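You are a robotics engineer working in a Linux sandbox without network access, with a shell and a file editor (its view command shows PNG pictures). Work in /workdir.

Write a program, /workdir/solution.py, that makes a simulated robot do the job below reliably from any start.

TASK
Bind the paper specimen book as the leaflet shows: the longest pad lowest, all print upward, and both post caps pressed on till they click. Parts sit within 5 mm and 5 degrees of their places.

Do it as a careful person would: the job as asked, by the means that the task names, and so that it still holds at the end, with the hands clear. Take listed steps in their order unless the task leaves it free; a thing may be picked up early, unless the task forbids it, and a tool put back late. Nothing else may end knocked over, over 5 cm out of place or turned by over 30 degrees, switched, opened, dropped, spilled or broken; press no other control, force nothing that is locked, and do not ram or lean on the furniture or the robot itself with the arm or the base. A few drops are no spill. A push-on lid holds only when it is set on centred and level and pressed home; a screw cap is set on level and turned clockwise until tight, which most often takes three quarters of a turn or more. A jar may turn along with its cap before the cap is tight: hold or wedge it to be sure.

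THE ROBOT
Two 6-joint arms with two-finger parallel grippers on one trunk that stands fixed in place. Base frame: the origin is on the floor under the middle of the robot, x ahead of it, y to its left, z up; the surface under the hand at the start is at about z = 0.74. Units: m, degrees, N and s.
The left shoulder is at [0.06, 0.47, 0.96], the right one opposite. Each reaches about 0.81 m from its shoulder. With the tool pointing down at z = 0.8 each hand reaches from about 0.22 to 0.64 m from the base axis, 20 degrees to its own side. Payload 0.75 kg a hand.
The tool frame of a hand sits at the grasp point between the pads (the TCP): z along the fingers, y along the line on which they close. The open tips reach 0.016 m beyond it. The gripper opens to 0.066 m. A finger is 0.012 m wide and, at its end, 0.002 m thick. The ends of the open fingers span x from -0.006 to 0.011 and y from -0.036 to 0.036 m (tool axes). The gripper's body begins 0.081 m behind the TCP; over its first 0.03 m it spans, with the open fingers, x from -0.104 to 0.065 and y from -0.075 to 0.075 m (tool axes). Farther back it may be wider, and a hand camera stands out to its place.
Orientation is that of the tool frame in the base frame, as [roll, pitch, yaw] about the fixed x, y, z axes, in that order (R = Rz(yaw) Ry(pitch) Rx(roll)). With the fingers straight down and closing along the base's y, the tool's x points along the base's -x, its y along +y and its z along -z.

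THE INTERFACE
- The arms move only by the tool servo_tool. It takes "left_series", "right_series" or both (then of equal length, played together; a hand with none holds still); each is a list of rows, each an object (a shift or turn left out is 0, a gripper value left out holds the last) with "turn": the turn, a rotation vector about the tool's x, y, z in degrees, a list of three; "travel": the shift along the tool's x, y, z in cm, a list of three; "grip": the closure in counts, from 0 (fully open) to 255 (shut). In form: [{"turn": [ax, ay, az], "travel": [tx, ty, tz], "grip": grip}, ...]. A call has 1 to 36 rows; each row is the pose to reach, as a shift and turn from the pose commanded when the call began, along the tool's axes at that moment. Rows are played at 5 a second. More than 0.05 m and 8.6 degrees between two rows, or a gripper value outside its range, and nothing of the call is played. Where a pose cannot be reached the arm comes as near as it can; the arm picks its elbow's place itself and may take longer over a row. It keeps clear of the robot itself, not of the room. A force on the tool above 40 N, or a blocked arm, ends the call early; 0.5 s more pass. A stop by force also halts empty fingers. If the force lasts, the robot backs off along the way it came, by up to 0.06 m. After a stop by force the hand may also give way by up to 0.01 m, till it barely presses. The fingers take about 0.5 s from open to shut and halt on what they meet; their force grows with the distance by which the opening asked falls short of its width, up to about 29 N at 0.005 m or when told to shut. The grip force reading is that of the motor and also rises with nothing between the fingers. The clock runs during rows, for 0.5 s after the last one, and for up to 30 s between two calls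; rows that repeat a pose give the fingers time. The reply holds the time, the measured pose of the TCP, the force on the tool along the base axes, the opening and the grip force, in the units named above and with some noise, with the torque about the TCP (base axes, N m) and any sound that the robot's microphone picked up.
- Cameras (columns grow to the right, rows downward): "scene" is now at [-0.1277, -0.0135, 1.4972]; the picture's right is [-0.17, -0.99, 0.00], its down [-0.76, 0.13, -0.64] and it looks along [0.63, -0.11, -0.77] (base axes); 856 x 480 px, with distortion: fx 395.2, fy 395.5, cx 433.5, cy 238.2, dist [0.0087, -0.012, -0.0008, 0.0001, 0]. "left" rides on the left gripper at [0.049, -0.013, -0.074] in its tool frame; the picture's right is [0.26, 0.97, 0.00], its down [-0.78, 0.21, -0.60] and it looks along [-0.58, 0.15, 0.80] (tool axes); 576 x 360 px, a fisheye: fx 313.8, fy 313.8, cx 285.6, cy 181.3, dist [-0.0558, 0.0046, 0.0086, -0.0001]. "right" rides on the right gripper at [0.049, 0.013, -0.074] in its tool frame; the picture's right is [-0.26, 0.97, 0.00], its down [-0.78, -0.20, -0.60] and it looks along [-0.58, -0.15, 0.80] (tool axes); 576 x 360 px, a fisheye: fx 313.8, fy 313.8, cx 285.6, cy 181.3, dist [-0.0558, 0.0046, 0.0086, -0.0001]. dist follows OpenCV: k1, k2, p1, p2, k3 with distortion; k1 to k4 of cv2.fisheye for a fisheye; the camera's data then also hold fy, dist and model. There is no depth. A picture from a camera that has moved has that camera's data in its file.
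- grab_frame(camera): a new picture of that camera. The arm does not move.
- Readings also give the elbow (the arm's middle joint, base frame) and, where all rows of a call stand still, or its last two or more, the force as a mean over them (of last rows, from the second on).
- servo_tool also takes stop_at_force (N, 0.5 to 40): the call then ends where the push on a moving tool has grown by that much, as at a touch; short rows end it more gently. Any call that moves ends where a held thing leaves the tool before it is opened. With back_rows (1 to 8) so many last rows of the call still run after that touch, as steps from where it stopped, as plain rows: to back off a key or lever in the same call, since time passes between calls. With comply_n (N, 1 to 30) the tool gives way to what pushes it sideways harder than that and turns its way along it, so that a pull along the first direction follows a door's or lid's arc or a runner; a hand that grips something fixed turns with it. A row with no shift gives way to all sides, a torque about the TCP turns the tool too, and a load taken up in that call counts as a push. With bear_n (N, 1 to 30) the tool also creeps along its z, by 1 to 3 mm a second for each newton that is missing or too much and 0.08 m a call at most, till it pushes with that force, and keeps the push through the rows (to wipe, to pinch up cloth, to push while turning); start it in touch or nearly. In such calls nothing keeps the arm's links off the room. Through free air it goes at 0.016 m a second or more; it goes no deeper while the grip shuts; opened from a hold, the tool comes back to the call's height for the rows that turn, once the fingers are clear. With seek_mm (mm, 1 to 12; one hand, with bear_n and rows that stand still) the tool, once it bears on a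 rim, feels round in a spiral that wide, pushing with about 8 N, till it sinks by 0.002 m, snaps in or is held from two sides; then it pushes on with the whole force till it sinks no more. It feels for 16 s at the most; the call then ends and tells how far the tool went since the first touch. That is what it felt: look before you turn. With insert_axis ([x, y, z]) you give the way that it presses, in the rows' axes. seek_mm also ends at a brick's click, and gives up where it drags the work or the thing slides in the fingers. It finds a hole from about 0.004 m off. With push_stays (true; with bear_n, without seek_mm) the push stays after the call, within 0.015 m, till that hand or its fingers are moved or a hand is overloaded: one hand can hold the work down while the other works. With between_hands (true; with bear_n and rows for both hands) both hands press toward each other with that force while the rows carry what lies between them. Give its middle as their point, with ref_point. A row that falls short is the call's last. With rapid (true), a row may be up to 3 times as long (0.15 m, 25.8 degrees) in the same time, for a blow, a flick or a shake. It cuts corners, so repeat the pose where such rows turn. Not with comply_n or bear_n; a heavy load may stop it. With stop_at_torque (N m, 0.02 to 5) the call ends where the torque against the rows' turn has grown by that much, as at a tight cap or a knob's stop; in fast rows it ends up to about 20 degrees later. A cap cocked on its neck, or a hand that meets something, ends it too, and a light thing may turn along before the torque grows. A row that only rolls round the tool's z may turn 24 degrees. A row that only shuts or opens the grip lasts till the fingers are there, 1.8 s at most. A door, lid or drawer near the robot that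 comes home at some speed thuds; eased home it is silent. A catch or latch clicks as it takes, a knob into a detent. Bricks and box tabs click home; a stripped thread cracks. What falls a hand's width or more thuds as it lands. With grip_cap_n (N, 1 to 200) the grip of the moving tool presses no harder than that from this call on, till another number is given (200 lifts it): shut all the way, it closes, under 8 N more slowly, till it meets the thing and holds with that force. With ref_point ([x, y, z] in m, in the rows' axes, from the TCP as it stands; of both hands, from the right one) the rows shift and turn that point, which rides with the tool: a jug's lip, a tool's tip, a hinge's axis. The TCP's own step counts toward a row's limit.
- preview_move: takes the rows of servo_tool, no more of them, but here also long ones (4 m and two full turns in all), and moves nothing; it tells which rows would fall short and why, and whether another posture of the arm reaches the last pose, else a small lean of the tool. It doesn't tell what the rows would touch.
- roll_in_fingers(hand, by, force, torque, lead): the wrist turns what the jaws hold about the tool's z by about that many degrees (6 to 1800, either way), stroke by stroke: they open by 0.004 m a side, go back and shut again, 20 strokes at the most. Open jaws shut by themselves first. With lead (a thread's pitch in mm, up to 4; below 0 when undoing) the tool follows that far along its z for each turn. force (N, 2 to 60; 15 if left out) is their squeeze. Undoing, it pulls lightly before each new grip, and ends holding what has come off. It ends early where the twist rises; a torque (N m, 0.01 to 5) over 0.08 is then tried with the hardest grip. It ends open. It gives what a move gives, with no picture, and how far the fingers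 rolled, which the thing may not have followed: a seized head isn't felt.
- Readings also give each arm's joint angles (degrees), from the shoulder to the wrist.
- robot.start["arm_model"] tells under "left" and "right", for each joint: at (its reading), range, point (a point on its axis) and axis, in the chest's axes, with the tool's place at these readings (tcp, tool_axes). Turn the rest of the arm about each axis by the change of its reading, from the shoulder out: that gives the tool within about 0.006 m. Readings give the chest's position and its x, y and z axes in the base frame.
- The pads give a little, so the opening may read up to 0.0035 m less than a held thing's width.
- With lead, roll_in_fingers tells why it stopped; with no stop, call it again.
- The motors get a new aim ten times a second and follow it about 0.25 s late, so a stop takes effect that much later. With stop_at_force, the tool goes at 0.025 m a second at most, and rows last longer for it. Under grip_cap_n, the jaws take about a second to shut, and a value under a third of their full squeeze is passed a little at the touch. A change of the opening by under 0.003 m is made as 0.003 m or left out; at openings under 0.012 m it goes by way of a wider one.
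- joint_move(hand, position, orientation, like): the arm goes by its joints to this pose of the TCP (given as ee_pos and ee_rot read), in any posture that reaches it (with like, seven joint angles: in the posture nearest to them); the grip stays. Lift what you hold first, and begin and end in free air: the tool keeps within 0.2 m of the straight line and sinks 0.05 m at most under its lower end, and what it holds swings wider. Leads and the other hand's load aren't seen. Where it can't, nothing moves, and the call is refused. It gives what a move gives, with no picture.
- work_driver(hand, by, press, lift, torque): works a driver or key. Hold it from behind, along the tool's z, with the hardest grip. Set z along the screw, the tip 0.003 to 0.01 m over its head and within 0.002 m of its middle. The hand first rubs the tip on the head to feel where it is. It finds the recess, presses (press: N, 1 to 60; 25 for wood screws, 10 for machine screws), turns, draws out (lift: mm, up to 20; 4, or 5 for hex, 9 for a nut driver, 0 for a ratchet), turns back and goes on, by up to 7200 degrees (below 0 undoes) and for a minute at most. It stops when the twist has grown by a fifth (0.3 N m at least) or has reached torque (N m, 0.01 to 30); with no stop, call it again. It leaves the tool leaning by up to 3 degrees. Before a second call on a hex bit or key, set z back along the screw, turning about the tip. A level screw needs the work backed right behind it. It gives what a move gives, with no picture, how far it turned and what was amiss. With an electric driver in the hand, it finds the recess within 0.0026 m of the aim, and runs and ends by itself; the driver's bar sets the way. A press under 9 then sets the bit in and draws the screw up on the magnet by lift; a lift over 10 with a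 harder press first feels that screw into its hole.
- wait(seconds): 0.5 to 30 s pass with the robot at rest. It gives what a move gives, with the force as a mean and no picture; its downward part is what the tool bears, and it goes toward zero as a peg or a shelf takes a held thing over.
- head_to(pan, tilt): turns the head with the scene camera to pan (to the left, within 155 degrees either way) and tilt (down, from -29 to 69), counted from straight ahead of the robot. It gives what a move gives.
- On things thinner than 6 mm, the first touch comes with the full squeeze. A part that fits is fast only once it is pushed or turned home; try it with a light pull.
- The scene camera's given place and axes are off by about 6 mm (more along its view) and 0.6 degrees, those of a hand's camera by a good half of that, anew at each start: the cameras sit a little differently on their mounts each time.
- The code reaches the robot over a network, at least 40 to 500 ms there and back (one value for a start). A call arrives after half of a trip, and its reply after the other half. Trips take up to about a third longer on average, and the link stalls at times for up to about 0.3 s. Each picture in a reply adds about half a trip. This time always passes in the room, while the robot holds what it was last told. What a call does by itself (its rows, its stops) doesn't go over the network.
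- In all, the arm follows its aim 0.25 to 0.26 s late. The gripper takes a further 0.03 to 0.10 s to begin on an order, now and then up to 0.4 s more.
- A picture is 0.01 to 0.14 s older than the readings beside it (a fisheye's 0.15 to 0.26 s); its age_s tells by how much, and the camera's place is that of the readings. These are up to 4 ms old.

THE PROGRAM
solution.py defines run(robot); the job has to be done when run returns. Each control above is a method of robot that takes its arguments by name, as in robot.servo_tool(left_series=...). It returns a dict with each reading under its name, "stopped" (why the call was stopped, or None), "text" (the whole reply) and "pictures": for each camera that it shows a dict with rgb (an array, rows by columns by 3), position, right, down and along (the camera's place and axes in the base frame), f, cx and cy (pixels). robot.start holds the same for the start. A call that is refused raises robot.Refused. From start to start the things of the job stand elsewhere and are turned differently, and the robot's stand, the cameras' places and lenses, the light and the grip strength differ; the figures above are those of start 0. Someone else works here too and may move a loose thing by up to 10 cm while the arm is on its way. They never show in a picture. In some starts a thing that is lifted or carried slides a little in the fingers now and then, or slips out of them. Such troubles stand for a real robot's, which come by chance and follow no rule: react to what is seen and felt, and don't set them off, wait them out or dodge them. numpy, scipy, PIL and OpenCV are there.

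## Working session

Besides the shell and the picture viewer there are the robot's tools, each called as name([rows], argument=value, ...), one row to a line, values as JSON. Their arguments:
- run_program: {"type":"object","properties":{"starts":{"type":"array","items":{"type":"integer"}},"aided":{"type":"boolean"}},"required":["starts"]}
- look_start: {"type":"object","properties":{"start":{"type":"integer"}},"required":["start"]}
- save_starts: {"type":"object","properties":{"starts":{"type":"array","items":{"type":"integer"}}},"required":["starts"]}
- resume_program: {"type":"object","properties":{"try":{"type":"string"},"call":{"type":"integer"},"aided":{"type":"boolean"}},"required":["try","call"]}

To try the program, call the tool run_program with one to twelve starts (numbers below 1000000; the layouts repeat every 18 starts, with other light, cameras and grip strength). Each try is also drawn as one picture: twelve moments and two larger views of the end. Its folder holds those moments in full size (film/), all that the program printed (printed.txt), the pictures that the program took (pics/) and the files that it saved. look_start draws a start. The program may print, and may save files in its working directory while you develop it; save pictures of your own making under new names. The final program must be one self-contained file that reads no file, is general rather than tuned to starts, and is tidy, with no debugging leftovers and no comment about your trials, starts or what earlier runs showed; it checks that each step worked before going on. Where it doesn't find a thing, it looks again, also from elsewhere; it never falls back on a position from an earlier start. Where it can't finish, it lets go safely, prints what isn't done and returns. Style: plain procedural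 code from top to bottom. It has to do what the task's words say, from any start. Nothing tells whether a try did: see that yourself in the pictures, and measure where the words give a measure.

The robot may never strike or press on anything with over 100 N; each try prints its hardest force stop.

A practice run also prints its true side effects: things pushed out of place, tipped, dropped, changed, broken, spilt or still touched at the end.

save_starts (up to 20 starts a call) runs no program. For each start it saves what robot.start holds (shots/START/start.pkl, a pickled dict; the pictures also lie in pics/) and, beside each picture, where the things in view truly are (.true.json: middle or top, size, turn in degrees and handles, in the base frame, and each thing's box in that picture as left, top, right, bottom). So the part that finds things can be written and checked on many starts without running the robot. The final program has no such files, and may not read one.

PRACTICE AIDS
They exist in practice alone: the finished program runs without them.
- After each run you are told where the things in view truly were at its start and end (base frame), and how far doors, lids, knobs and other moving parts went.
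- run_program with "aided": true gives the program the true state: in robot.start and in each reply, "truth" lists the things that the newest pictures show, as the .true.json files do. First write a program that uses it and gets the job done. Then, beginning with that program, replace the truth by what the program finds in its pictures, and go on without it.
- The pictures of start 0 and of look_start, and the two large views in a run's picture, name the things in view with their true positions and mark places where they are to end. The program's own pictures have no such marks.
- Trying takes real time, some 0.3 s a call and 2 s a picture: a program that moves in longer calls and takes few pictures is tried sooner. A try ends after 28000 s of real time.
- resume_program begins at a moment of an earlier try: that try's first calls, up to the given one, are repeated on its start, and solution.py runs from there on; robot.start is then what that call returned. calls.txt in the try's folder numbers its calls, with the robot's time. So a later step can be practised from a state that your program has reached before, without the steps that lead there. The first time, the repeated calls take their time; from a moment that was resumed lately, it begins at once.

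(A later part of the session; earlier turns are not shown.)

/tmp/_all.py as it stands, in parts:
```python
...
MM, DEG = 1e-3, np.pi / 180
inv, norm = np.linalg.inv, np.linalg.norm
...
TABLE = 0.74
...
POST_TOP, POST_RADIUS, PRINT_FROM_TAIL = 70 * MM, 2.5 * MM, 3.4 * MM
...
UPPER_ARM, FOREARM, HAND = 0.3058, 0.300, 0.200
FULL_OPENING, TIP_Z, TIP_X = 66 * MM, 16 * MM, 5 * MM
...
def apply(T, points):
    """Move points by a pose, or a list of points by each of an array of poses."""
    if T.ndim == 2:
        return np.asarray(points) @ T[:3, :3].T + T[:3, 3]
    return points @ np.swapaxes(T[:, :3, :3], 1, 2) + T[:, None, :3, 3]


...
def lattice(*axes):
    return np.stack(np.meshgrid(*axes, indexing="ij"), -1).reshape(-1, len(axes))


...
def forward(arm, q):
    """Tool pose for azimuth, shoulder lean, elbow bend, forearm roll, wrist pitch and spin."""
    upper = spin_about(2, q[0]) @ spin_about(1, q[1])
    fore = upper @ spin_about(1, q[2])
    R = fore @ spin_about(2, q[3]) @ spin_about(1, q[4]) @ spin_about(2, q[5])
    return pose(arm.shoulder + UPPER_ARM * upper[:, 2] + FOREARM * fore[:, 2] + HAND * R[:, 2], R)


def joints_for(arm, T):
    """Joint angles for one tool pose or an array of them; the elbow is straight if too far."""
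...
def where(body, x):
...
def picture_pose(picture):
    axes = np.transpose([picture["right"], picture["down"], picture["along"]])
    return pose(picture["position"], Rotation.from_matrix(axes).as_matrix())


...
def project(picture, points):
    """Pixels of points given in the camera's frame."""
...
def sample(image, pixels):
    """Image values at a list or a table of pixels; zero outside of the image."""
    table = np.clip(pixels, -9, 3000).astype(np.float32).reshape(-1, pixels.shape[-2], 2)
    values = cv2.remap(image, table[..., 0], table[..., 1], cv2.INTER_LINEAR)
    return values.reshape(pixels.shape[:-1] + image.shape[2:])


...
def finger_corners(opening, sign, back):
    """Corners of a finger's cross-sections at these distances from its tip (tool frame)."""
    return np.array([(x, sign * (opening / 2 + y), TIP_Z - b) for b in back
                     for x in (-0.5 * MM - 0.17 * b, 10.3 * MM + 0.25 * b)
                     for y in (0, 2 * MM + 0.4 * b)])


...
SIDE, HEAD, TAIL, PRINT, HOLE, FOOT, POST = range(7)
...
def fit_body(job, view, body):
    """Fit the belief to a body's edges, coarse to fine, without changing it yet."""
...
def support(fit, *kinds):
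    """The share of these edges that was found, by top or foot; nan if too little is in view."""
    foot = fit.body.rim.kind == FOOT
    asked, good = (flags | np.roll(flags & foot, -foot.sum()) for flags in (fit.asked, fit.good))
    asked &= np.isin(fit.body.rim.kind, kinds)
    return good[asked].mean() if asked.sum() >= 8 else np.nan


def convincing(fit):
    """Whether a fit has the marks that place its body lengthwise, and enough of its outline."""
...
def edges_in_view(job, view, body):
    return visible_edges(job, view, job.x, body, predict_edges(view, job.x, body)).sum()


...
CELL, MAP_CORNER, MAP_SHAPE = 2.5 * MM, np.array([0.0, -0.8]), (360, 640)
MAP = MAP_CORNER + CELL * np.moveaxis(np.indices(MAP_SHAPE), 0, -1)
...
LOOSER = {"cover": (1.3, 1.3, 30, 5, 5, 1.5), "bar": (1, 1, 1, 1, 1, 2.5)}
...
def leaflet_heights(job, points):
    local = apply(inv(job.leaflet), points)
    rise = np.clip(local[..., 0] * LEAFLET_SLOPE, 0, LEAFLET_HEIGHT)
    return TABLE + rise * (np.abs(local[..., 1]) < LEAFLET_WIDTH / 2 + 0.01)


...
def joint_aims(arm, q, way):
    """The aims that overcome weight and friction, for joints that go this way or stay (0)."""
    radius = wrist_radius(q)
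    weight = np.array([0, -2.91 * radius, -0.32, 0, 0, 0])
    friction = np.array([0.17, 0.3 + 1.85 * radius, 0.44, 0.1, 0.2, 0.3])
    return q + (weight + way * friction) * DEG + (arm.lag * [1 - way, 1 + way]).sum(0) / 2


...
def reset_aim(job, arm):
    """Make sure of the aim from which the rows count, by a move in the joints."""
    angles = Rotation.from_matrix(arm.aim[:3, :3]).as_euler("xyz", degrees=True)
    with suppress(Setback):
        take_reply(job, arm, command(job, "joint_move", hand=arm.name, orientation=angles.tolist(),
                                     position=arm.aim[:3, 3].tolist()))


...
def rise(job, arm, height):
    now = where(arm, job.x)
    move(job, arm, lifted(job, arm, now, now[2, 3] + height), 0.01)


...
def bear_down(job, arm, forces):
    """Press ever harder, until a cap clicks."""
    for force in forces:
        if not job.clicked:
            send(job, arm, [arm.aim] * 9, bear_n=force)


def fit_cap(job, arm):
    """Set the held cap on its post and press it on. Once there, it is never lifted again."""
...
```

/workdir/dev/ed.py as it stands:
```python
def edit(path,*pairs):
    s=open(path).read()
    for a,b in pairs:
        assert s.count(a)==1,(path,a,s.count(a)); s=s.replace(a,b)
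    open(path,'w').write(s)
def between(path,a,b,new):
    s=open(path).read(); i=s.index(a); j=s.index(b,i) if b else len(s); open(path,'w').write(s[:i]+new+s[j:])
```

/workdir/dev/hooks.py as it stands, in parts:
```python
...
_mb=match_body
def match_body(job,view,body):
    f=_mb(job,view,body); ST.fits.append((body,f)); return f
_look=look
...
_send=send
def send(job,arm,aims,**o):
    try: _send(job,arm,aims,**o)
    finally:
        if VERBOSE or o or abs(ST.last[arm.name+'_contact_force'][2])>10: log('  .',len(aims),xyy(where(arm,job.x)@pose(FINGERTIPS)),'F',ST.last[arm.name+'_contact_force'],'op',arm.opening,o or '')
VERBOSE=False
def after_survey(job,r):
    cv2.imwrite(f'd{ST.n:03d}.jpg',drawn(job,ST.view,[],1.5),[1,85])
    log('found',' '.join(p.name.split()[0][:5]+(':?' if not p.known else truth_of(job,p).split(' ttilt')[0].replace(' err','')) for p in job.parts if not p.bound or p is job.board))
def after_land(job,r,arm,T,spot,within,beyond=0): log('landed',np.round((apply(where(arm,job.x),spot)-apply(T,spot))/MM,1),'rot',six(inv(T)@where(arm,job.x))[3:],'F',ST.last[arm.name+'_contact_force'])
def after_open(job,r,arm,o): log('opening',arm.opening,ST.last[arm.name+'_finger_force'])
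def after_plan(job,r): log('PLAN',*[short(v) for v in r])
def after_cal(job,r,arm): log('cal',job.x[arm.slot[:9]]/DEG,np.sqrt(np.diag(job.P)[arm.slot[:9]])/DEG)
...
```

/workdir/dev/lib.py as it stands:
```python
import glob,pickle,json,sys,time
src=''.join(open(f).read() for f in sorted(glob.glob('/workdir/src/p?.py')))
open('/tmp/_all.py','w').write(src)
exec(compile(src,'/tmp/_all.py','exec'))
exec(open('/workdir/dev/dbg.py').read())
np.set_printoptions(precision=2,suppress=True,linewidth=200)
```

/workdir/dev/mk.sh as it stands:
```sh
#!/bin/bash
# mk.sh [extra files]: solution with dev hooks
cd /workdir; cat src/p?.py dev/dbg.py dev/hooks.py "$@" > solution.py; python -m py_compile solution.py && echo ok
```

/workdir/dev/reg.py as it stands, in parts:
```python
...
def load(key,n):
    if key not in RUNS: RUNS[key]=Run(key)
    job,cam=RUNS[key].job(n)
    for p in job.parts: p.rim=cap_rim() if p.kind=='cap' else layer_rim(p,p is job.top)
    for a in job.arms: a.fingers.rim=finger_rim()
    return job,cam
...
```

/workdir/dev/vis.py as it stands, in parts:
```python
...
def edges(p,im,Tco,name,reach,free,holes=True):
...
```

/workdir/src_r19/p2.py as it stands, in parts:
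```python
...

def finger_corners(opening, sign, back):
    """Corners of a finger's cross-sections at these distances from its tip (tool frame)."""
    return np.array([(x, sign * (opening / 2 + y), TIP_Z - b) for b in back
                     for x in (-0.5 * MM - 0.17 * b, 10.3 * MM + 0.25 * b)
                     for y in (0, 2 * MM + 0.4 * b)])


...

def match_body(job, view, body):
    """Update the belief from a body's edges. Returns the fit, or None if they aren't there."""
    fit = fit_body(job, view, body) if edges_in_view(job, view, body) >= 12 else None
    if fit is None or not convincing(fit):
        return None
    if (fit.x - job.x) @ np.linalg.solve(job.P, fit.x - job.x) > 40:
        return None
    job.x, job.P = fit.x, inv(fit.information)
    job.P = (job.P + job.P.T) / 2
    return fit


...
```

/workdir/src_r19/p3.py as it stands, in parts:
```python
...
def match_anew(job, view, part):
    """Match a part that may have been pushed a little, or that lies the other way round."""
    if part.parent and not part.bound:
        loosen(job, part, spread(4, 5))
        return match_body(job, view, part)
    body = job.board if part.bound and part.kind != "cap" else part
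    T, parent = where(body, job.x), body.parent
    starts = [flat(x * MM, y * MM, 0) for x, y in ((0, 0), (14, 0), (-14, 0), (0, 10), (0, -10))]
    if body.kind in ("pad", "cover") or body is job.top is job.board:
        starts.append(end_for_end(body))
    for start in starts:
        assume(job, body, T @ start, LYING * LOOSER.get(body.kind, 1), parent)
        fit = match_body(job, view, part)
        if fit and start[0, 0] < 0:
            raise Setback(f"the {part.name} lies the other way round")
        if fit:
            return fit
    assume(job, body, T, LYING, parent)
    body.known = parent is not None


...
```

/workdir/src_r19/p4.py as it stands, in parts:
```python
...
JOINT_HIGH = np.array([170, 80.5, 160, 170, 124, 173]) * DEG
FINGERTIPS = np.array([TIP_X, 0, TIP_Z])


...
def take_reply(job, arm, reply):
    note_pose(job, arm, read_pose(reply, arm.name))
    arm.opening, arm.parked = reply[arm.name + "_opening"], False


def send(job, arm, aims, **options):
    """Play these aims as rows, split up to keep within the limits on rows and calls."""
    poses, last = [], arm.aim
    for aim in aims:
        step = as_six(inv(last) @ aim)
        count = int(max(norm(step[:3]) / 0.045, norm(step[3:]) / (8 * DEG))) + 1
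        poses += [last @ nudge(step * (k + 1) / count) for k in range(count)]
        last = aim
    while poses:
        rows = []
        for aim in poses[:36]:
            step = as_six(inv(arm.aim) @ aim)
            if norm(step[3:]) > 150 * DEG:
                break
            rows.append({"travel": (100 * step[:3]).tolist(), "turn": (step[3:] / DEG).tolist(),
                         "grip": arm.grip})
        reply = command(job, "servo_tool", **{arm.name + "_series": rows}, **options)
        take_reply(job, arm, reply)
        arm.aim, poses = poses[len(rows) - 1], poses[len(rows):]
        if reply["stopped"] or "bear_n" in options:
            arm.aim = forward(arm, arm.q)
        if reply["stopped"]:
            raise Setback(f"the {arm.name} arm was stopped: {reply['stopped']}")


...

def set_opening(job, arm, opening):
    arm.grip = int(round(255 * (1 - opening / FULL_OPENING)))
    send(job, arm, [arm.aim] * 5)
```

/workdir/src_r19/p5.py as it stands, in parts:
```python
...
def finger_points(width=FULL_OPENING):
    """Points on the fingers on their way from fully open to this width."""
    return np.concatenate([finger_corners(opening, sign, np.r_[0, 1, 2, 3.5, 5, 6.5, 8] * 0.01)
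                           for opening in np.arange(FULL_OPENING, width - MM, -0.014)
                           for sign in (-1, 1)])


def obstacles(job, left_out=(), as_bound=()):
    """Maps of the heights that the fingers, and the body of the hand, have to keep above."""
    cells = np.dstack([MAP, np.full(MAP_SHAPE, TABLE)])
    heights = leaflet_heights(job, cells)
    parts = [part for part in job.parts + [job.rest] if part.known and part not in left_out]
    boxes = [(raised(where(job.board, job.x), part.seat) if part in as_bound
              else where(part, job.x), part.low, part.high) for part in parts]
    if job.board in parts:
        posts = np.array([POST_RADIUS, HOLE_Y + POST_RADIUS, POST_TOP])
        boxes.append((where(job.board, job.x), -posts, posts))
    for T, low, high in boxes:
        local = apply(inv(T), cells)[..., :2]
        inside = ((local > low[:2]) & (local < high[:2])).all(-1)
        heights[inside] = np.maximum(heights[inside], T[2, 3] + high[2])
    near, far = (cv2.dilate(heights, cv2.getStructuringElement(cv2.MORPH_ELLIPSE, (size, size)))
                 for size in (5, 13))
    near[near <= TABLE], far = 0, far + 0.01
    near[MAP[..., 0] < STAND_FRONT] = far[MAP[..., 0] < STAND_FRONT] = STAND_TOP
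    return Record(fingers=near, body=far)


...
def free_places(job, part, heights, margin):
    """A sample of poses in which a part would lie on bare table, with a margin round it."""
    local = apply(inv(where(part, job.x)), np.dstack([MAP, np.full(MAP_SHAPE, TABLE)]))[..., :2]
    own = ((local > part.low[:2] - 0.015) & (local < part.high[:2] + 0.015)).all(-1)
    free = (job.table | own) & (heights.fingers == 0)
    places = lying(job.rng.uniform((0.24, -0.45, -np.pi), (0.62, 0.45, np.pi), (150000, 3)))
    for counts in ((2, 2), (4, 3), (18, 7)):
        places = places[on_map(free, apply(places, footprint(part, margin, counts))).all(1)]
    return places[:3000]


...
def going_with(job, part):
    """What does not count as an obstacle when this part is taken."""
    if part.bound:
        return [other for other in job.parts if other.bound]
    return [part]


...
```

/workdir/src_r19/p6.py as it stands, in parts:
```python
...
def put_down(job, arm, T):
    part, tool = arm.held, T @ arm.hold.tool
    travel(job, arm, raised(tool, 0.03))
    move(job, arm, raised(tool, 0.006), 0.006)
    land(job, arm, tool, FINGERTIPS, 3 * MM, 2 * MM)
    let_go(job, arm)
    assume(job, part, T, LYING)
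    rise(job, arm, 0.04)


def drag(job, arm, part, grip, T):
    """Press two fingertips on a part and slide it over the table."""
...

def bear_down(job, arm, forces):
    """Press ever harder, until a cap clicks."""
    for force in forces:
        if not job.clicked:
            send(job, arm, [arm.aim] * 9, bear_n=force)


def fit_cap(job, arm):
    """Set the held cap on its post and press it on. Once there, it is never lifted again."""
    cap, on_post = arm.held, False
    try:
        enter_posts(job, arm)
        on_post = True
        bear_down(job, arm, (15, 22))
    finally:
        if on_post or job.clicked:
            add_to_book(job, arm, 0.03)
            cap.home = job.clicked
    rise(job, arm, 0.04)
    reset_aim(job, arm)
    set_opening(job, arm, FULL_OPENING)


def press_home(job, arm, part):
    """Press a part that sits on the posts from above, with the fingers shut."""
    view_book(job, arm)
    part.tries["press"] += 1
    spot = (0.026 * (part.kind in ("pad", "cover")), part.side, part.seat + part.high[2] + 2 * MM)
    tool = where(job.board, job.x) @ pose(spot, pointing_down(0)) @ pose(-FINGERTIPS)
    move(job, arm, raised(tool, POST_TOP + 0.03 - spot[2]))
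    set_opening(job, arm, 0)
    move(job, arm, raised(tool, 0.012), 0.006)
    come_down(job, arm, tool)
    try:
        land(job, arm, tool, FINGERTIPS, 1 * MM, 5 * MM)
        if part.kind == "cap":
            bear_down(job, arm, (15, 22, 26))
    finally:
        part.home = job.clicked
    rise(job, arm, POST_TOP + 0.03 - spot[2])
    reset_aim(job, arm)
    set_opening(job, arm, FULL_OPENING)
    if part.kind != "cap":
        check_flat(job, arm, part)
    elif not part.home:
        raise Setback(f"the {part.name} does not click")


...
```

run_program(starts=[0,43], aided=true)

```text
start 0: the program ran to its end; ended at 104 s after 56 calls; force stops 3, the hardest at 54 N; side effects: none; picture: runs/021_start0/film.png
truly, at the start (base frame, m): back board middle [0.436, -0.169, 0.775], turned 92.0 degrees; green paper pad middle [0.309, -0.407, 0.744], turned -83.0 degrees; pink paper pad middle [0.423, 0.098, 0.744], turned -119.0 degrees; blue paper pad middle [0.553, -0.182, 0.744], turned -85.0 degrees; yellow paper pad middle [0.541, 0.052, 0.744], turned 86.0 degrees; orange paper pad middle [0.305, 0.114, 0.744], turned -86.0 degrees; white paper pad middle [0.434, -0.365, 0.744], turned -91.0 degrees; front cover middle [0.315, -0.061, 0.753], turned -72.0 degrees; spine bar middle [0.354, -0.234, 0.744], turned -137.0 degrees; post cap middle [0.423, -0.446, 0.746], turned -64.0 degrees; post cap middle [0.567, -0.332, 0.746], turned -6.0 degrees; specimen book leaflet middle [0.744, -0.121, 0.873], turned -87.0 degrees
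truly, at the end (base frame, m): back board middle [0.436, -0.169, 0.775], turned 92.0 degrees; green paper pad middle [0.309, -0.407, 0.744], turned -83.0 degrees; pink paper pad middle [0.423, 0.098, 0.744], turned -119.0 degrees; blue paper pad middle [0.553, -0.182, 0.744], turned -85.0 degrees; yellow paper pad middle [0.541, 0.052, 0.744], turned 86.0 degrees; orange paper pad middle [0.305, 0.114, 0.744], turned -86.0 degrees; white paper pad middle [0.434, -0.365, 0.744], turned -91.0 degrees; front cover middle [0.315, -0.061, 0.753], turned -72.0 degrees; spine bar middle [0.354, -0.234, 0.744], turned -137.0 degrees; post cap middle [0.423, -0.446, 0.746], turned -64.0 degrees; post cap middle [0.567, -0.332, 0.746], turned -6.0 degrees; header card middle [0.522, 0.855, 0.818], turned -90.0 degrees; red tier card middle [0.474, 0.855, 0.804], turned -90.0 degrees; grooved card holder middle [0.45, 0.855, 0.753], turned -90.0 degrees; orange tier card middle [0.426, 0.855, 0.793], turned -90.0 degrees; yellow tier card middle [0.378, 0.855, 0.781], turned -90.0 degrees
x 0.33 levers [0.273 0.123]
0 F [-6.37, 1.09, 5.84] M [0.04, -0.3, -0.01] dq [ 0.01  0.02 -0.05 -0.08  0.12  0.08] tip [-0.1 -0.1  0. ]
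5 F [2.35, 0.76, 13.82] M [0.03, 0.32, 0.08] dq [ 0.01  0.   -0.05 -0.08  0.14  0.08] tip [-0.1 -0.1  0.1]
10 F [2.3, -1.65, 23.16] M [0.05, 0.34, -0.06] dq [ 0.03  0.   -0.05 -0.08  0.14  0.1 ] tip [-0.1 -0.   0.1]
15 F [4.27, 2.09, 36.49] M [0.11, 0.35, 0.01] dq [ 0.02 -0.03  0.02  0.01  0.01  0.11] tip [-0.1  0.1  0.1]
the left arm was stopped: stopped in row 3 (left hand): the force on the tool passed its limit at 54 N (the readings are from after the stop); the commanded pose is now the measured one
x 0.45 levers [0.39  0.184]
0 F [-4.36, 0.11, -3.17] M [-0.01, -0.29, 0.04] dq [ 0.    0.04 -0.11 -0.05  0.16  0.04] tip [ 0.1 -0.1  0.1]
5 F [-5.47, -0.34, 5.39] M [0.06, -0.35, -0.04] dq [ 0.02  0.01 -0.08 -0.05  0.16  0.06] tip [-0.  -0.   0.2]
10 F [3.55, 0.09, 18.36] M [0.04, 0.15, 0.02] dq [ 0.02  0.   -0.03 -0.05  0.12  0.06] tip [-0.2 -0.   0.1]
15 F [3.52, 0.11, 30.62] M [0.16, -0.08, -0.04] dq [ 0.03 -0.03  0.02  0.    0.    0.03] tip [-0.1  0.2  0.1]
the left arm was stopped: stopped in row 3 (left hand): the force on the tool passed its limit at 40 N (the readings are from after the stop); the commanded pose is now the measured one
x 0.56 levers [0.501 0.243]
0 F [5.71, -0.45, -3.53] M [0.04, 0.06, -0.05] dq [ 0.    0.01 -0.   -0.   -0.01  0.  ] tip [ 0.   0.  -0.1]
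5 F [15.99, 0.62, 7.57] M [-0.01, 0.31, 0.0] dq [-0.   -0.04  0.11  0.04 -0.16 -0.03] tip [ 0.   0.1 -0.1]
10 F [10.68, 0.02, 19.99] M [0.12, -0.24, -0.05] dq [ 0.   -0.07  0.19  0.09 -0.3  -0.04] tip [ 0.2  0.3 -0.2]
the left arm was stopped: stopped in row 3 (left hand): the force on the tool passed its limit at 40 N (the readings are from after the stop); the commanded pose is now the measured one

start 43: the program ran to its end; ended at 122 s after 58 calls; force stops 3, the hardest at 67 N; side effects: none; picture: runs/021_start43/film.png
truly, at the start (base frame, m): back board middle [0.488, 0.106, 0.775], turned -86.0 degrees; green paper pad middle [0.336, -0.174, 0.744], turned -89.0 degrees; pink paper pad middle [0.485, 0.328, 0.744], turned 82.0 degrees; blue paper pad middle [0.43, -0.256, 0.744], turned -90.0 degrees; yellow paper pad middle [0.597, 0.258, 0.744], turned -83.0 degrees; orange paper pad middle [0.335, 0.361, 0.744], turned -50.0 degrees; white paper pad middle [0.46, -0.075, 0.744], turned -23.0 degrees; front cover middle [0.326, 0.143, 0.753], turned -113.0 degrees; spine bar middle [0.331, -0.011, 0.744], turned -110.0 degrees; post cap middle [0.575, 0.125, 0.746], turned 91.0 degrees; post cap middle [0.425, 0.132, 0.746], turned -29.0 degrees; specimen book leaflet middle [0.76, 0.0, 0.873], turned -90.0 degrees
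truly, at the end (base frame, m): back board middle [0.488, 0.106, 0.775], turned -86.0 degrees; green paper pad middle [0.336, -0.174, 0.744], turned -89.0 degrees; pink paper pad middle [0.485, 0.328, 0.744], turned 82.0 degrees; blue paper pad middle [0.43, -0.256, 0.744], turned -90.0 degrees; yellow paper pad middle [0.597, 0.258, 0.744], turned -83.0 degrees; orange paper pad middle [0.335, 0.361, 0.744], turned -50.0 degrees; white paper pad middle [0.46, -0.075, 0.744], turned -23.0 degrees; front cover middle [0.326, 0.143, 0.753], turned -113.0 degrees; spine bar middle [0.331, -0.011, 0.744], turned -110.0 degrees; post cap middle [0.575, 0.125, 0.746], turned 91.0 degrees; post cap middle [0.425, 0.132, 0.746], turned -29.0 degrees
x 0.33 levers [0.28  0.129]
0 F [-2.14, 0.91, 1.83] M [-0.05, -0.24, 0.06] dq [ 0.02 -0.07  0.02 -0.01  0.05  0.03] tip [-0.1  0.1  0.3]
5 F [-1.6, -0.28, 10.56] M [-0.04, -0.31, -0.06] dq [ 0.02 -0.05  0.02 -0.    0.03  0.02] tip [-0.1  0.1  0.2]
10 F [1.31, 1.63, 21.23] M [-0.06, -0.21, 0.02] dq [-0.02 -0.    0.    0.    0.   -0.02] tip [-0.  -0.1  0. ]
15 F [5.64, -0.57, 29.32] M [-0.12, -0.1, -0.05] dq [-0.01  0.01  0.07 -0.08 -0.17  0.06] tip [ 0.  -0.2 -0.2]
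the right arm was stopped: stopped in row 3 (right hand): the force on the tool passed its limit at 67 N (the readings are from after the stop); the commanded pose is now the measured one
x 0.45 levers [0.402 0.196]
0 F [0.85, 0.69, -4.89] M [0.03, 0.14, 0.01] dq [-0.11 -0.01 -0.06  0.08 -0.06  0.03] tip [ 0.7 -0.6  0.3]
5 F [8.87, 0.64, 7.66] M [-0.09, 0.42, -0.03] dq [-0.13  0.09 -0.06  0.11 -0.39 -0.01] tip [ 1.6 -0.7 -0.4]
10 F [12.62, 0.7, 19.57] M [-0.17, 0.42, -0.03] dq [-0.14  0.11 -0.01  0.06 -0.55  0.02] tip [ 1.7 -0.9 -0.7]
15 F [7.04, 1.06, 34.21] M [-0.35, -0.2, 0.02] dq [-0.14  0.04  0.15 -0.06 -0.82  0.  ] tip [ 1.8 -1.2 -0.7]
the right arm was stopped: stopped in row 3 (right hand): the force on the tool passed its limit at 44 N (the readings are from after the stop); the commanded pose is now the measured one
x 0.56 levers [0.51  0.252]
0 F [-4.88, -0.02, -3.82] M [0.04, -0.22, 0.0] dq [-0.02  0.02 -0.07 -0.    0.05 -0.02] tip [ 0.2 -0.2  0.1]
5 F [7.21, 1.07, 4.81] M [-0.02, 0.27, 0.01] dq [-0.02  0.03  0.03  0.05  0.04 -0.04] tip [-0.4  0.  -0.4]
10 F [3.03, 0.53, 19.97] M [-0.21, -0.38, 0.02] dq [-0.01  0.02  0.18 -0.04 -0.29  0.01] tip [-0.2 -0.2 -0.9]
the right arm was stopped: stopped in row 3 (right hand): the force on the tool passed its limit at 40 N (the readings are from after the stop); the commanded pose is now the measured one
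```

```bash
cd /workdir; cat runs/021_start0/printed.txt runs/021_start43/printed.txt
```

```text
x 0.33 levers [0.273 0.123]
0 F [-6.37, 1.09, 5.84] M [0.04, -0.3, -0.01] dq [ 0.01  0.02 -0.05 -0.08  0.12  0.08] tip [-0.1 -0.1  0. ]
5 F [2.35, 0.76, 13.82] M [0.03, 0.32, 0.08] dq [ 0.01  0.   -0.05 -0.08  0.14  0.08] tip [-0.1 -0.1  0.1]
10 F [2.3, -1.65, 23.16] M [0.05, 0.34, -0.06] dq [ 0.03  0.   -0.05 -0.08  0.14  0.1 ] tip [-0.1 -0.   0.1]
15 F [4.27, 2.09, 36.49] M [0.11, 0.35, 0.01] dq [ 0.02 -0.03  0.02  0.01  0.01  0.11] tip [-0.1  0.1  0.1]
the left arm was stopped: stopped in row 3 (left hand): the force on the tool passed its limit at 54 N (the readings are from after the stop); the commanded pose is now the measured one
x 0.45 levers [0.39  0.184]
0 F [-4.36, 0.11, -3.17] M [-0.01, -0.29, 0.04] dq [ 0.    0.04 -0.11 -0.05  0.16  0.04] tip [ 0.1 -0.1  0.1]
5 F [-5.47, -0.34, 5.39] M [0.06, -0.35, -0.04] dq [ 0.02  0.01 -0.08 -0.05  0.16  0.06] tip [-0.  -0.   0.2]
10 F [3.55, 0.09, 18.36] M [0.04, 0.15, 0.02] dq [ 0.02  0.   -0.03 -0.05  0.12  0.06] tip [-0.2 -0.   0.1]
15 F [3.52, 0.11, 30.62] M [0.16, -0.08, -0.04] dq [ 0.03 -0.03  0.02  0.    0.    0.03] tip [-0.1  0.2  0.1]
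the left arm was stopped: stopped in row 3 (left hand): the force on the tool passed its limit at 40 N (the readings are from after the stop); the commanded pose is now the measured one
x 0.56 levers [0.501 0.243]
0 F [5.71, -0.45, -3.53] M [0.04, 0.06, -0.05] dq [ 0.    0.01 -0.   -0.   -0.01  0.  ] tip [ 0.   0.  -0.1]
5 F [15.99, 0.62, 7.57] M [-0.01, 0.31, 0.0] dq [-0.   -0.04  0.11  0.04 -0.16 -0.03] tip [ 0.   0.1 -0.1]
10 F [10.68, 0.02, 19.99] M [0.12, -0.24, -0.05] dq [ 0.   -0.07  0.19  0.09 -0.3  -0.04] tip [ 0.2  0.3 -0.2]
the left arm was stopped: stopped in row 3 (left hand): the force on the tool passed its limit at 40 N (the readings are from after the stop); the commanded pose is now the measured one
x 0.33 levers [0.28  0.129]
0 F [-2.14, 0.91, 1.83] M [-0.05, -0.24, 0.06] dq [ 0.02 -0.07  0.02 -0.01  0.05  0.03] tip [-0.1  0.1  0.3]
5 F [-1.6, -0.28, 10.56] M [-0.04, -0.31, -0.06] dq [ 0.02 -0.05  0.02 -0.    0.03  0.02] tip [-0.1  0.1  0.2]
10 F [1.31, 1.63, 21.23] M [-0.06, -0.21, 0.02] dq [-0.02 -0.    0.    0.    0.   -0.02] tip [-0.  -0.1  0. ]
15 F [5.64, -0.57, 29.32] M [-0.12, -0.1, -0.05] dq [-0.01  0.01  0.07 -0.08 -0.17  0.06] tip [ 0.  -0.2 -0.2]
the right arm was stopped: stopped in row 3 (right hand): the force on the tool passed its limit at 67 N (the readings are from after the stop); the commanded pose is now the measured one
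x 0.45 levers [0.402 0.196]
0 F [0.85, 0.69, -4.89] M [0.03, 0.14, 0.01] dq [-0.11 -0.01 -0.06  0.08 -0.06  0.03] tip [ 0.7 -0.6  0.3]
5 F [8.87, 0.64, 7.66] M [-0.09, 0.42, -0.03] dq [-0.13  0.09 -0.06  0.11 -0.39 -0.01] tip [ 1.6 -0.7 -0.4]
10 F [12.62, 0.7, 19.57] M [-0.17, 0.42, -0.03] dq [-0.14  0.11 -0.01  0.06 -0.55  0.02] tip [ 1.7 -0.9 -0.7]
15 F [7.04, 1.06, 34.21] M [-0.35, -0.2, 0.02] dq [-0.14  0.04  0.15 -0.06 -0.82  0.  ] tip [ 1.8 -1.2 -0.7]
the right arm was stopped: stopped in row 3 (right hand): the force on the tool passed its limit at 44 N (the readings are from after the stop); the commanded pose is now the measured one
x 0.56 levers [0.51  0.252]
0 F [-4.88, -0.02, -3.82] M [0.04, -0.22, 0.0] dq [-0.02  0.02 -0.07 -0.    0.05 -0.02] tip [ 0.2 -0.2  0.1]
5 F [7.21, 1.07, 4.81] M [-0.02, 0.27, 0.01] dq [-0.02  0.03  0.03  0.05  0.04 -0.04] tip [-0.4  0.  -0.4]
10 F [3.03, 0.53, 19.97] M [-0.21, -0.38, 0.02] dq [-0.01  0.02  0.18 -0.04 -0.29  0.01] tip [-0.2 -0.2 -0.9]
the right arm was stopped: stopped in row 3 (right hand): the force on the tool passed its limit at 40 N (the readings are from after the stop); the commanded pose is now the measured one
```

```bash
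cd /workdir; export OMP_NUM_THREADS=1 OPENBLAS_NUM_THREADS=1; grep -E "PLAN|found" runs/019_start46/log.txt | awk 'NR<=200' | tail -50 | head -24 | cut -c1-260; python - <<'E'
import pickle
R=pickle.load(open('/workdir/runs/019_start46/replies.pkl','rb')); last=None
for n,name,k,r in R:
    for t in r.get('truth') or []:
        if t['name']=='front cover':
            c=(t['centre'],t['yaw'],t['tilt'])
            if last is None or abs(c[0][0]-last[0][0])+abs(c[0][1]-last[0][1])+abs(c[0][2]-last[0][2])>.0025: print(n,c); last=c
E
```

```text
[  4    9.2]    found back[14.1 -0.7  0. ] yaw1 green[12.4 -1.6  0. ] yaw-0 pink[13.7  1.9  0. ] yaw0 blue[17.3 -3.   0. ] yaw-1 yello[18.3  3.4  0. ] yaw-2 orang[11.1  0.5  0. ] yaw2 white[15.6 -1.5  0. ] yaw-1 front[15.2  2.1 -5.5] yaw1 spine[10.4 -0.9  0. ]
[ 11   27.2]    found back[11.3 10.  -0.1] yaw1 green[9.4 5.7 0. ] yaw-0 pink[ 8.4 10.3  0.2] yaw0 blue[13.5  5.6  0. ] yaw-1 yello[13.9 11.5  0. ] yaw-2 orang[ 8.   5.1 -0. ] yaw1 white[12.4  6.5  0. ] yaw-1 front[10.6  9.1 -2.5] yaw1 spine[6.9 6.2 0. ] yaw-1
[ 20   46.9]    found back[ 2.6  1.  -0.1] yaw-0 green[-0.2  0.1  0.1] yaw-1 pink[4.3 1.  0.2] yaw0 blue[ 0.4  0.9 -0.1] yaw-0 yello[7.2 0.5 0. ] yaw-2 orang[ 4.7 -2.9 -0. ] yaw1 white[-0.6 -1.2 -0. ] yaw-0 front[ 4.   2.7 -2.5] yaw1 spine[ 1.7 -0.1  0. ] yaw-
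[ 20   46.9]    PLAN green pad left ('bind', 0.014, 0, 0) None
[ 47   99.6]    found back[-3.7  3.2  0.2] yaw-0 pink[-2.2 -1.6  0.2] yaw0 blue[-1.7 -0.6 -0.1] yaw-0 yello[-2.4  3.2 -0.2] yaw-0 orang[-1.3 -5.8 -0. ] yaw1 white[-2.4 -1.5 -0. ] yaw0 front[-3.5 -1.6 -3.3] yaw0 spine[-1.  -0.7 -0.2] yaw-180 first[-6.9 -0.4  0.
[ 47   99.6]    PLAN pink pad left ('bind', 0.012, 0, 0) None
[ 72  147.7]    found back[-1.2 -1.4  0.3] yaw-1 blue[-1.7 -2.5 -0.1] yaw-0 yello[-1.3 -1.7 -0.2] yaw-0 orang[ 0.2 -6.7 -0. ] yaw1 white[-2.3 -3.7 -0.1] yaw0 front[-3.6 -1.8 -2.4] yaw-0 spine[-1.  -1.1 -0.2] yaw-180 first[-5.9 -1.9  0. ] yaw64 secon[-6.3 -2.1 
[ 72  147.7]    PLAN blue pad right ('carry', 0.069, 0, -18) (0.352,0.054,0.7400,-94)
[ 82  173.5]    found back[-0.2 -0.5  0.3] yaw-0 blue[ 2.2 -2.9  0. ] yaw-0 yello[-0.8 -0.4 -0.2] yaw-0 orang[ 0.5 -5.8 -0. ] yaw1 white[-0.2 -0.8 -0.1] yaw0 front[-2.9 -0.9 -2.4] yaw-0 spine[-0.4 -0.2 -0.2] yaw-180 first[-4.9 -0.7  0. ] yaw64 secon[-5.4 -0.8 
[ 82  173.5]    PLAN blue pad right ('carry', 0.069, 0, -18) (0.347,0.068,0.7400,-90)
[101  219.3]    found back[0.1 0.1 0.3] yaw-0 blue[0.8 0.4 0. ] yaw0 yello[-0.7  0.3 -0.2] yaw-0 orang[ 0.6 -5.3 -0. ] yaw1 white[ 0.5 -0.4 -0.1] yaw0 front[-2.6 -0.4 -2.4] yaw-0 spine[-0.2  0.2 -0.2] yaw-180 first[-4.6 -0.   0. ] yaw64 secon[-5.1 -0.2  0. ] y
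[101  219.3]    PLAN blue pad left ('bind', 0.01, 0, 0) None
[125  264.6]    found back[-2.1  1.1  0.4] yaw0 yello[-1.4  1.9 -0.3] yaw-0 orang[-0.1 -5.6 -0. ] yaw1 white[-0.  -0.9 -0.2] yaw0 front[-4.  -0.9 -2.9] yaw-1 spine[-1.1  1.2 -0.2] yaw-180 first[-5.  -0.5  0. ] yaw64 secon[-5.5 -0.6  0. ] yaw69
[125  264.6]    PLAN yellow pad left ('bind', 0.008, 0, 0) None
[149  308.8]    found back[-0.8 -0.   0.4] yaw-0 orang[-1.6  1.1 -0. ] yaw0 white[-0.2 -2.9 -0.2] yaw0 front[-3.  -1.1 -3.9] yaw-0 spine[-1.3  1.5 -0.2] yaw-180 first[-5.1 -0.4  0. ] yaw64 secon[-5.5 -0.4  0. ] yaw69
[149  308.8]    PLAN orange pad left ('bind', 0.006, 0, 0) None
[178  361.5]    found back[-0.2 -0.4  0.4] yaw0 white[ 0.8 -4.7 -0.3] yaw1 front[-2.  -2.1 -1.5] yaw0 spine[-1.1  1.2 -0.2] yaw-180 first[-4.8 -0.8  0. ] yaw64 secon[-5.3 -0.9  0. ] yaw69
[178  361.5]    PLAN white pad right ('carry', 0.041, 180, 0) (0.309,0.033,0.7400,-95)
[196  399.6]    found back[-0.7 -2.2  0.4] yaw-0 white[ 3.9 -2.9  0. ] yaw0 front[-2.3 -2.  -1.5] yaw0 spine[-1.3  1.2 -0.2] yaw-180 first[-5.3 -0.7  0. ] yaw64 secon[-5.8 -0.8  0. ] yaw69
[196  399.6]    PLAN white pad left ('bind', 0.004, 0, 0) None
[221  444.7]    found back[-1.4 -0.   0.4] yaw-1 front[-2.7 -1.  -2.8] yaw0 spine[-1.4 -0.6 -0.3] yaw-179 first[-5.3 -0.4  0. ] yaw64 secon[-5.8 -0.6  0. ] yaw69
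[221  444.7]    PLAN front cover left ('carry', 0.031, 0, 0) (0.346,0.167,0.7400,-111)
[240  484.3]    found back[-0.9 -0.2  0.4] yaw-0 front[ 7.5  1.1 -7.5] yaw-16 spine[-1.5 -0.7 -0.3] yaw-179 first[-5.4 -0.5  0. ] yaw64 secon[-5.9 -0.6  0. ] yaw69
[240  484.3]    PLAN first cap left ('carry', 0.0, 180, -18) (0.550,0.227,0.7400,-87)
1 ([0.355, 0.156, 0.753], -96.0, 0)
230 ([0.354, 0.157, 0.754], -96.0, 0)
231 ([0.355, 0.156, 0.783], -96.0, 0)
232 ([0.335, 0.139, 0.774], -111.0, 1)
233 ([0.336, 0.138, 0.757], -111.0, 1)
234 ([0.339, 0.134, 0.757], -111.0, 2)
236 ([0.34, 0.133, 0.756], -111.0, 2)
237 ([0.335, 0.135, 0.759], -95.0, 36)
238 ([0.327, 0.137, 0.749], -95.0, 16)
```

```bash
cd /workdir; export OMP_NUM_THREADS=1 OPENBLAS_NUM_THREADS=1; cat > /tmp/h.py <<'E'
exec(open('/workdir/dev/lib.py').read())
out=pickle.load(open('/workdir/runs/020_start0/hand.pkl','rb')); ims=[]
for i in (11,5,13):
    pic,T,o=out[i]; eye=picture_pose(pic); print(np.round(apply(inv(T),eye[:3,3]),2))
    S=5; g=lattice(np.arange(-70,70,1/S)*MM,[0],np.arange(-100,30,1/S)*MM)
    px=project(pic,apply(inv(eye)@T,g)).reshape(140*S,130*S,2)
    im=np.uint8(255*(sample(pic['rgb'].astype(np.float32),px)[...,::-1]/255)**.6).copy()
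    for k in range(0,140,10): im[k*S,::4]=(0,0,255)
    for k in range(0,130,10): im[::4,k*S]=(0,0,255)
    ims.append(im)
cv2.imwrite('/workdir/v.png',np.hstack(ims))
E
python /tmp/h.py
```

```text
[ 0.1  -0.58 -0.15]
[-0.35 -0.48 -0.15]
[ 0.48 -0.34 -0.15]
```

View /workdir/v.png

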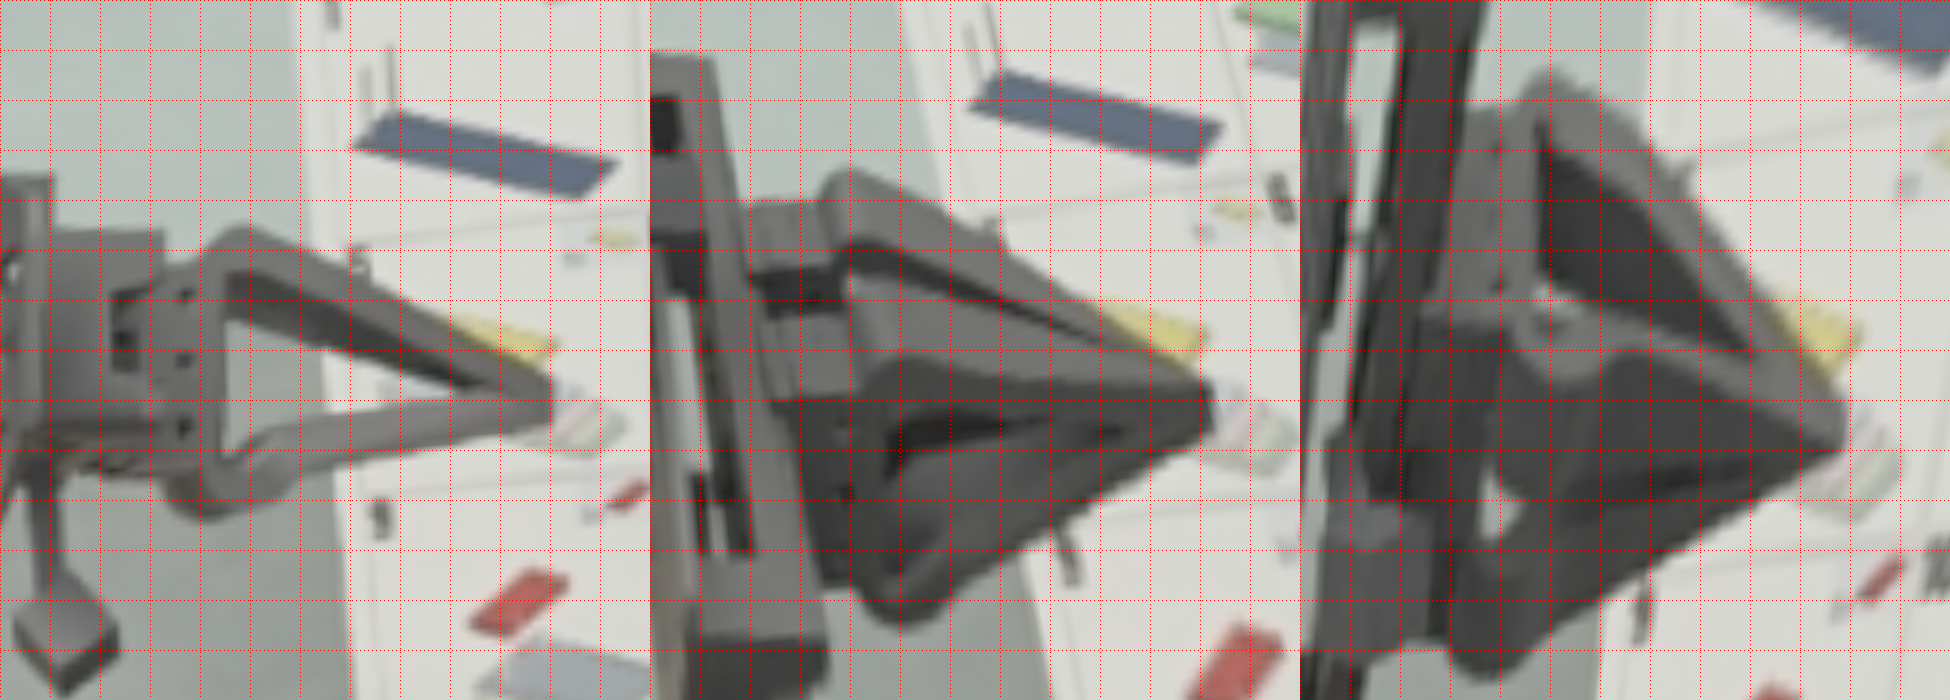

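```bash
cd /workdir; cat dev/ed.py; cat dev/pl.py; cat > /tmp/e.py <<'E'
exec(open('/workdir/dev/ed.py').read())
import re
def sub(f,a,b):
    s=open(f).read(); assert s.count(a)==1,(f,a,s.count(a)); open(f,'w').write(s.replace(a,b))
P=lambda i:f'/workdir/src/p{i}.py'
sub(P(2),'''def finger_corners(opening, sign, back):
    """Corners of a finger's cross-sections at these distances from its tip (tool frame)."""
    return np.array([(x, sign * (opening / 2 + y), TIP_Z - b) for b in back
                     for x in (-0.5 * MM - 0.17 * b, 10.3 * MM + 0.25 * b)
''','''def finger_corners(opening, sign, back, flare=0.17):
    """Corners of a finger's cross-sections at these distances from its tip (tool frame).

    The camera's own outline of the finger needs less than its whole flare on the far side.
    """
    return np.array([(x, sign * (opening / 2 + y), TIP_Z - b) for b in back
                     for x in (-0.5 * MM - flare * b, 10.3 * MM + 0.25 * b)
''')
sub(P(5),'''    return np.concatenate([finger_corners(opening, sign, np.r_[0, 1, 2, 3.5, 5, 6.5, 8] * 0.01)
                           for opening in np.arange(FULL_OPENING, width - MM, -0.014)
''','''    back = np.r_[0, 10, 20, 35, 50, 65, 80] * MM
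    return np.concatenate([finger_corners(opening, sign, back, flare=0.48)
                           for opening in np.arange(FULL_OPENING, width - MM, -0.014)
''')
E
python /tmp/e.py
```

```text
def edit(path,*pairs):
    s=open(path).read()
    for a,b in pairs:
        assert s.count(a)==1,(path,a,s.count(a)); s=s.replace(a,b)
    open(path,'w').write(s)
def between(path,a,b,new):
    s=open(path).read(); i=s.index(a); j=s.index(b,i) if b else len(s); open(path,'w').write(s[:i]+new+s[j:])
exec(open('/workdir/dev/reg.py').read().split("def one")[0])
# pl.py runs : replay survey + plan at every scene picture, compare with the logged plan
def one(c):
    key,n,old=c; job,cam=load(key,n); t=time.process_time()
    try: survey(job); p=plan_step(job); new=f'{p[0].name} {p[1].name} {p[2].use}'
    except Setback as e: new='SETBACK '+str(e)
    return key,n,old,new,time.process_time()-t
if __name__=='__main__':
    C=[]
    for k in sys.argv[1:]:
        for l in open(Run(k).dir+'/log.txt'):
            m=re.match(r"\[ *(\d+) .*PLAN (.*) \('(\w+)'",l)
            if m and Run.__name__ and True: C.append((k,int(m.group(1)),m.group(2)+' '+m.group(3)))
    S={k:Run(k).snap for k in sys.argv[1:]}; C=[c for c in C if c[1] in S[c[0]] and S[c[0]][c[1]][0]=='scene']
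    with mp.Pool(2) as P: R=P.map(one,C,2)
    print(len(R),'time',np.percentile([r[4] for r in R],[50,90,100]))
    for r in R:
        if r[2]!=r[3]: print(*r[:4],sep=' | ')
```

```bash
cd /workdir; cat > /tmp/e.py <<'E'
exec(open('/workdir/dev/ed.py').read())
P=lambda i:f'/workdir/src/p{i}.py'
edit(P(2),('''    """Corners of a finger's cross-sections at these distances from its tip (tool frame).

    The camera's own outline of the finger needs less than its whole flare on the far side.
    """
    return np.array([(x, sign * (opening / 2 + y), TIP_Z - b) for b in back
                     for x in (-0.5 * MM - flare * b, 10.3 * MM + 0.25 * b)
''','''    """Points round a finger's cross-sections at these distances from its tip (tool frame).

    The finger flares away from the hand's camera, which sees only a part of that.
    """
    return np.array([(x, sign * (opening / 2 + y), TIP_Z - b) for b in back
                     for x in (-0.5 * MM - flare * b, 0, 10.3 * MM + 0.25 * b)
'''),
('''def match_body(job, view, body):
    """Update the belief from a body's edges. Returns the fit, or None if they aren't there."""
    fit = fit_body(job, view, body) if edges_in_view(job, view, body) >= 12 else None
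    if fit is None or not convincing(fit):
        return None
''','''def pins_down(fit):
    """Whether a fit has edges that place its body both sideways and lengthwise."""
    return fit.body.kind == "cap" or not np.isnan(
        support(fit, SIDE) + support(fit, HEAD, TAIL, PRINT, HOLE, POST))


def match_body(job, view, body, anew=False):
    """Update the belief from a body's edges. Returns the fit, or None if they aren't there."""
    fit = fit_body(job, view, body) if edges_in_view(job, view, body) >= 12 else None
    if fit is None or not convincing(fit) or (anew and not pins_down(fit)):
        return None
'''))
edit(P(3),('''LYING * LOOSER.get(body.kind, 1), parent)
        fit = match_body(job, view, part)
''','''LYING * LOOSER.get(body.kind, 1), parent)
        fit = match_body(job, view, part, anew=True)
'''))
edit(P(4),('''    arm.opening, arm.parked = reply[arm.name + "_opening"], False
''','''    arm.opening, arm.load = reply[arm.name + "_opening"], reply[arm.name + "_contact_force"][2]
    arm.parked = False
'''),
('def send(job, arm, aims, **options):','def send(job, arm, aims):'),
('''**{arm.name + "_series": rows}, **options)''','''**{arm.name + "_series": rows})'''),
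('''        if reply["stopped"] or "bear_n" in options:
            arm.aim = forward(arm, arm.q)
        if reply["stopped"]:
''','''        if reply["stopped"]:
            arm.aim = forward(arm, arm.q)
'''),
('''FINGERTIPS = np.array([TIP_X, 0, TIP_Z])
''','''JOINT_STIFFNESS = 190  # N m per radian, of the shoulder and of the elbow
FINGERTIPS = np.array([TIP_X, 0, TIP_Z])
'''),
('''def set_opening(job, arm, opening):''','''def press_till_click(job, arm, limit):
    """Push down ever harder, up to a limit in N, and ease off again.

    Only the shoulder and the elbow are loaded, so that the fingers keep their place.
    """
    reach = norm(apply(forward(arm, arm.q), FINGERTIPS)[:2] - arm.shoulder[:2])
    levers = np.array([0, reach, reach - UPPER_ARM * np.sin(arm.q[1]), 0, 0, 0])
    for _ in range(12):
        if job.clicked or arm.load > limit - 1.5:
            break
        aim, more = joints_for(arm, arm.aim), min(7, limit - arm.load) * levers / JOINT_STIFFNESS
        send(job, arm, [forward(arm, aim + share * more) for share in (0.35, 0.7, 1, 1, 1)])
    arm.way = np.zeros(6)
    send(job, arm, [forward(arm, joint_aims(arm, arm.q, arm.way))] * 3)


def set_opening(job, arm, opening):'''))
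between(P(6),'def bear_down(job','def fit_cap(job','')
edit(P(6),('bear_down(job, arm, (15, 22))','press_till_click(job, arm, 26)'),
('''    rise(job, arm, 0.04)
    reset_aim(job, arm)
    set_opening(job, arm, FULL_OPENING)
''','''    rise(job, arm, 0.04)
    set_opening(job, arm, FULL_OPENING)
'''),
('bear_down(job, arm, (15, 22, 26))','press_till_click(job, arm, 34)'),
('''    rise(job, arm, POST_TOP + 0.03 - spot[2])
    reset_aim(job, arm)
''','''    rise(job, arm, POST_TOP + 0.03 - spot[2])
'''))
edit(P(5),('''def obstacles(job, left_out=(), as_bound=()):
    """Maps of the heights that the fingers, and the body of the hand, have to keep above."""
    cells = np.dstack([MAP, np.full(MAP_SHAPE, TABLE)])
    heights = leaflet_heights(job, cells)
''','''def cells_under(T, low, high, margin=0.0):
    """The cells of the map under a box."""
    local = apply(inv(T), np.dstack([MAP, np.full(MAP_SHAPE, TABLE)]))[..., :2]
    return ((local > low[:2] - margin) & (local < high[:2] + margin)).all(-1)


def obstacles(job, left_out=(), as_bound=()):
    """Maps of the heights that the fingers, and the body of the hand, have to keep above."""
    heights = leaflet_heights(job, np.dstack([MAP, np.full(MAP_SHAPE, TABLE)]))
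'''),
('''        local = apply(inv(T), cells)[..., :2]
        inside = ((local > low[:2]) & (local < high[:2])).all(-1)
''','''        inside = cells_under(T, low, high)
'''),
('''    """A sample of poses in which a part would lie on bare table, with a margin round it."""
    local = apply(inv(where(part, job.x)), np.dstack([MAP, np.full(MAP_SHAPE, TABLE)]))[..., :2]
    own = ((local > part.low[:2] - 0.015) & (local < part.high[:2] + 0.015)).all(-1)
    free = (job.table | own) & (heights.fingers == 0)
''','''    """A sample of poses in which a part would lie on bare table, with a margin round it.

    The place where it now lies is free too, except for the cover, which may hide its rest.
    """
    own = cells_under(where(part, job.x), part.low, part.high, 0.015)
    rest = cells_under(where(job.rest, job.x), job.rest.low, job.rest.high, 0.005)
    free = job.table & ~own & ~rest if part.kind == "cover" else job.table | own
    free &= heights.fingers == 0
'''),
('''        return [other for other in job.parts if other.bound]
    return [part]
''','''        return [other for other in job.parts if other.bound]
    return [part, job.rest] if part.kind == "cover" else [part]
'''))
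edit('/workdir/dev/hooks.py',('''def match_body(job,view,body):
    f=_mb(job,view,body)''','''def match_body(job,view,body,**k):
    f=_mb(job,view,body,**k)'''),
('''def send(job,arm,aims,**o):
    try: _send(job,arm,aims,**o)''','''def send(job,arm,aims):
    o=getattr(ST,'pushing',0)
    try: _send(job,arm,aims)'''),
('''VERBOSE=False
''','''VERBOSE=False
_ptc=press_till_click
def press_till_click(job,arm,limit):
    ST.pushing=f'push{limit}'
    try: _ptc(job,arm,limit)
    finally: ST.pushing=0
'''))
E
python /tmp/e.py && dev/mk.sh; export OMP_NUM_THREADS=1 OPENBLAS_NUM_THREADS=1; time python dev/pl.py 19:43 19:41 19:46 19:72 19:44 19:48 19:50 19:51 19:52 19:53 19:38 19:39 2>&1 | tail -40
```

```text
ok
186 time [2.83 4.81 6.83]
19:46 | 240 | first cap left carry | front cover left bind
19:46 | 264 | second cap left carry | front cover left bind
19:46 | 286 | first cap left carry | front cover left bind
real	4m55.467s
user	9m7.615s
sys	0m22.278s
```

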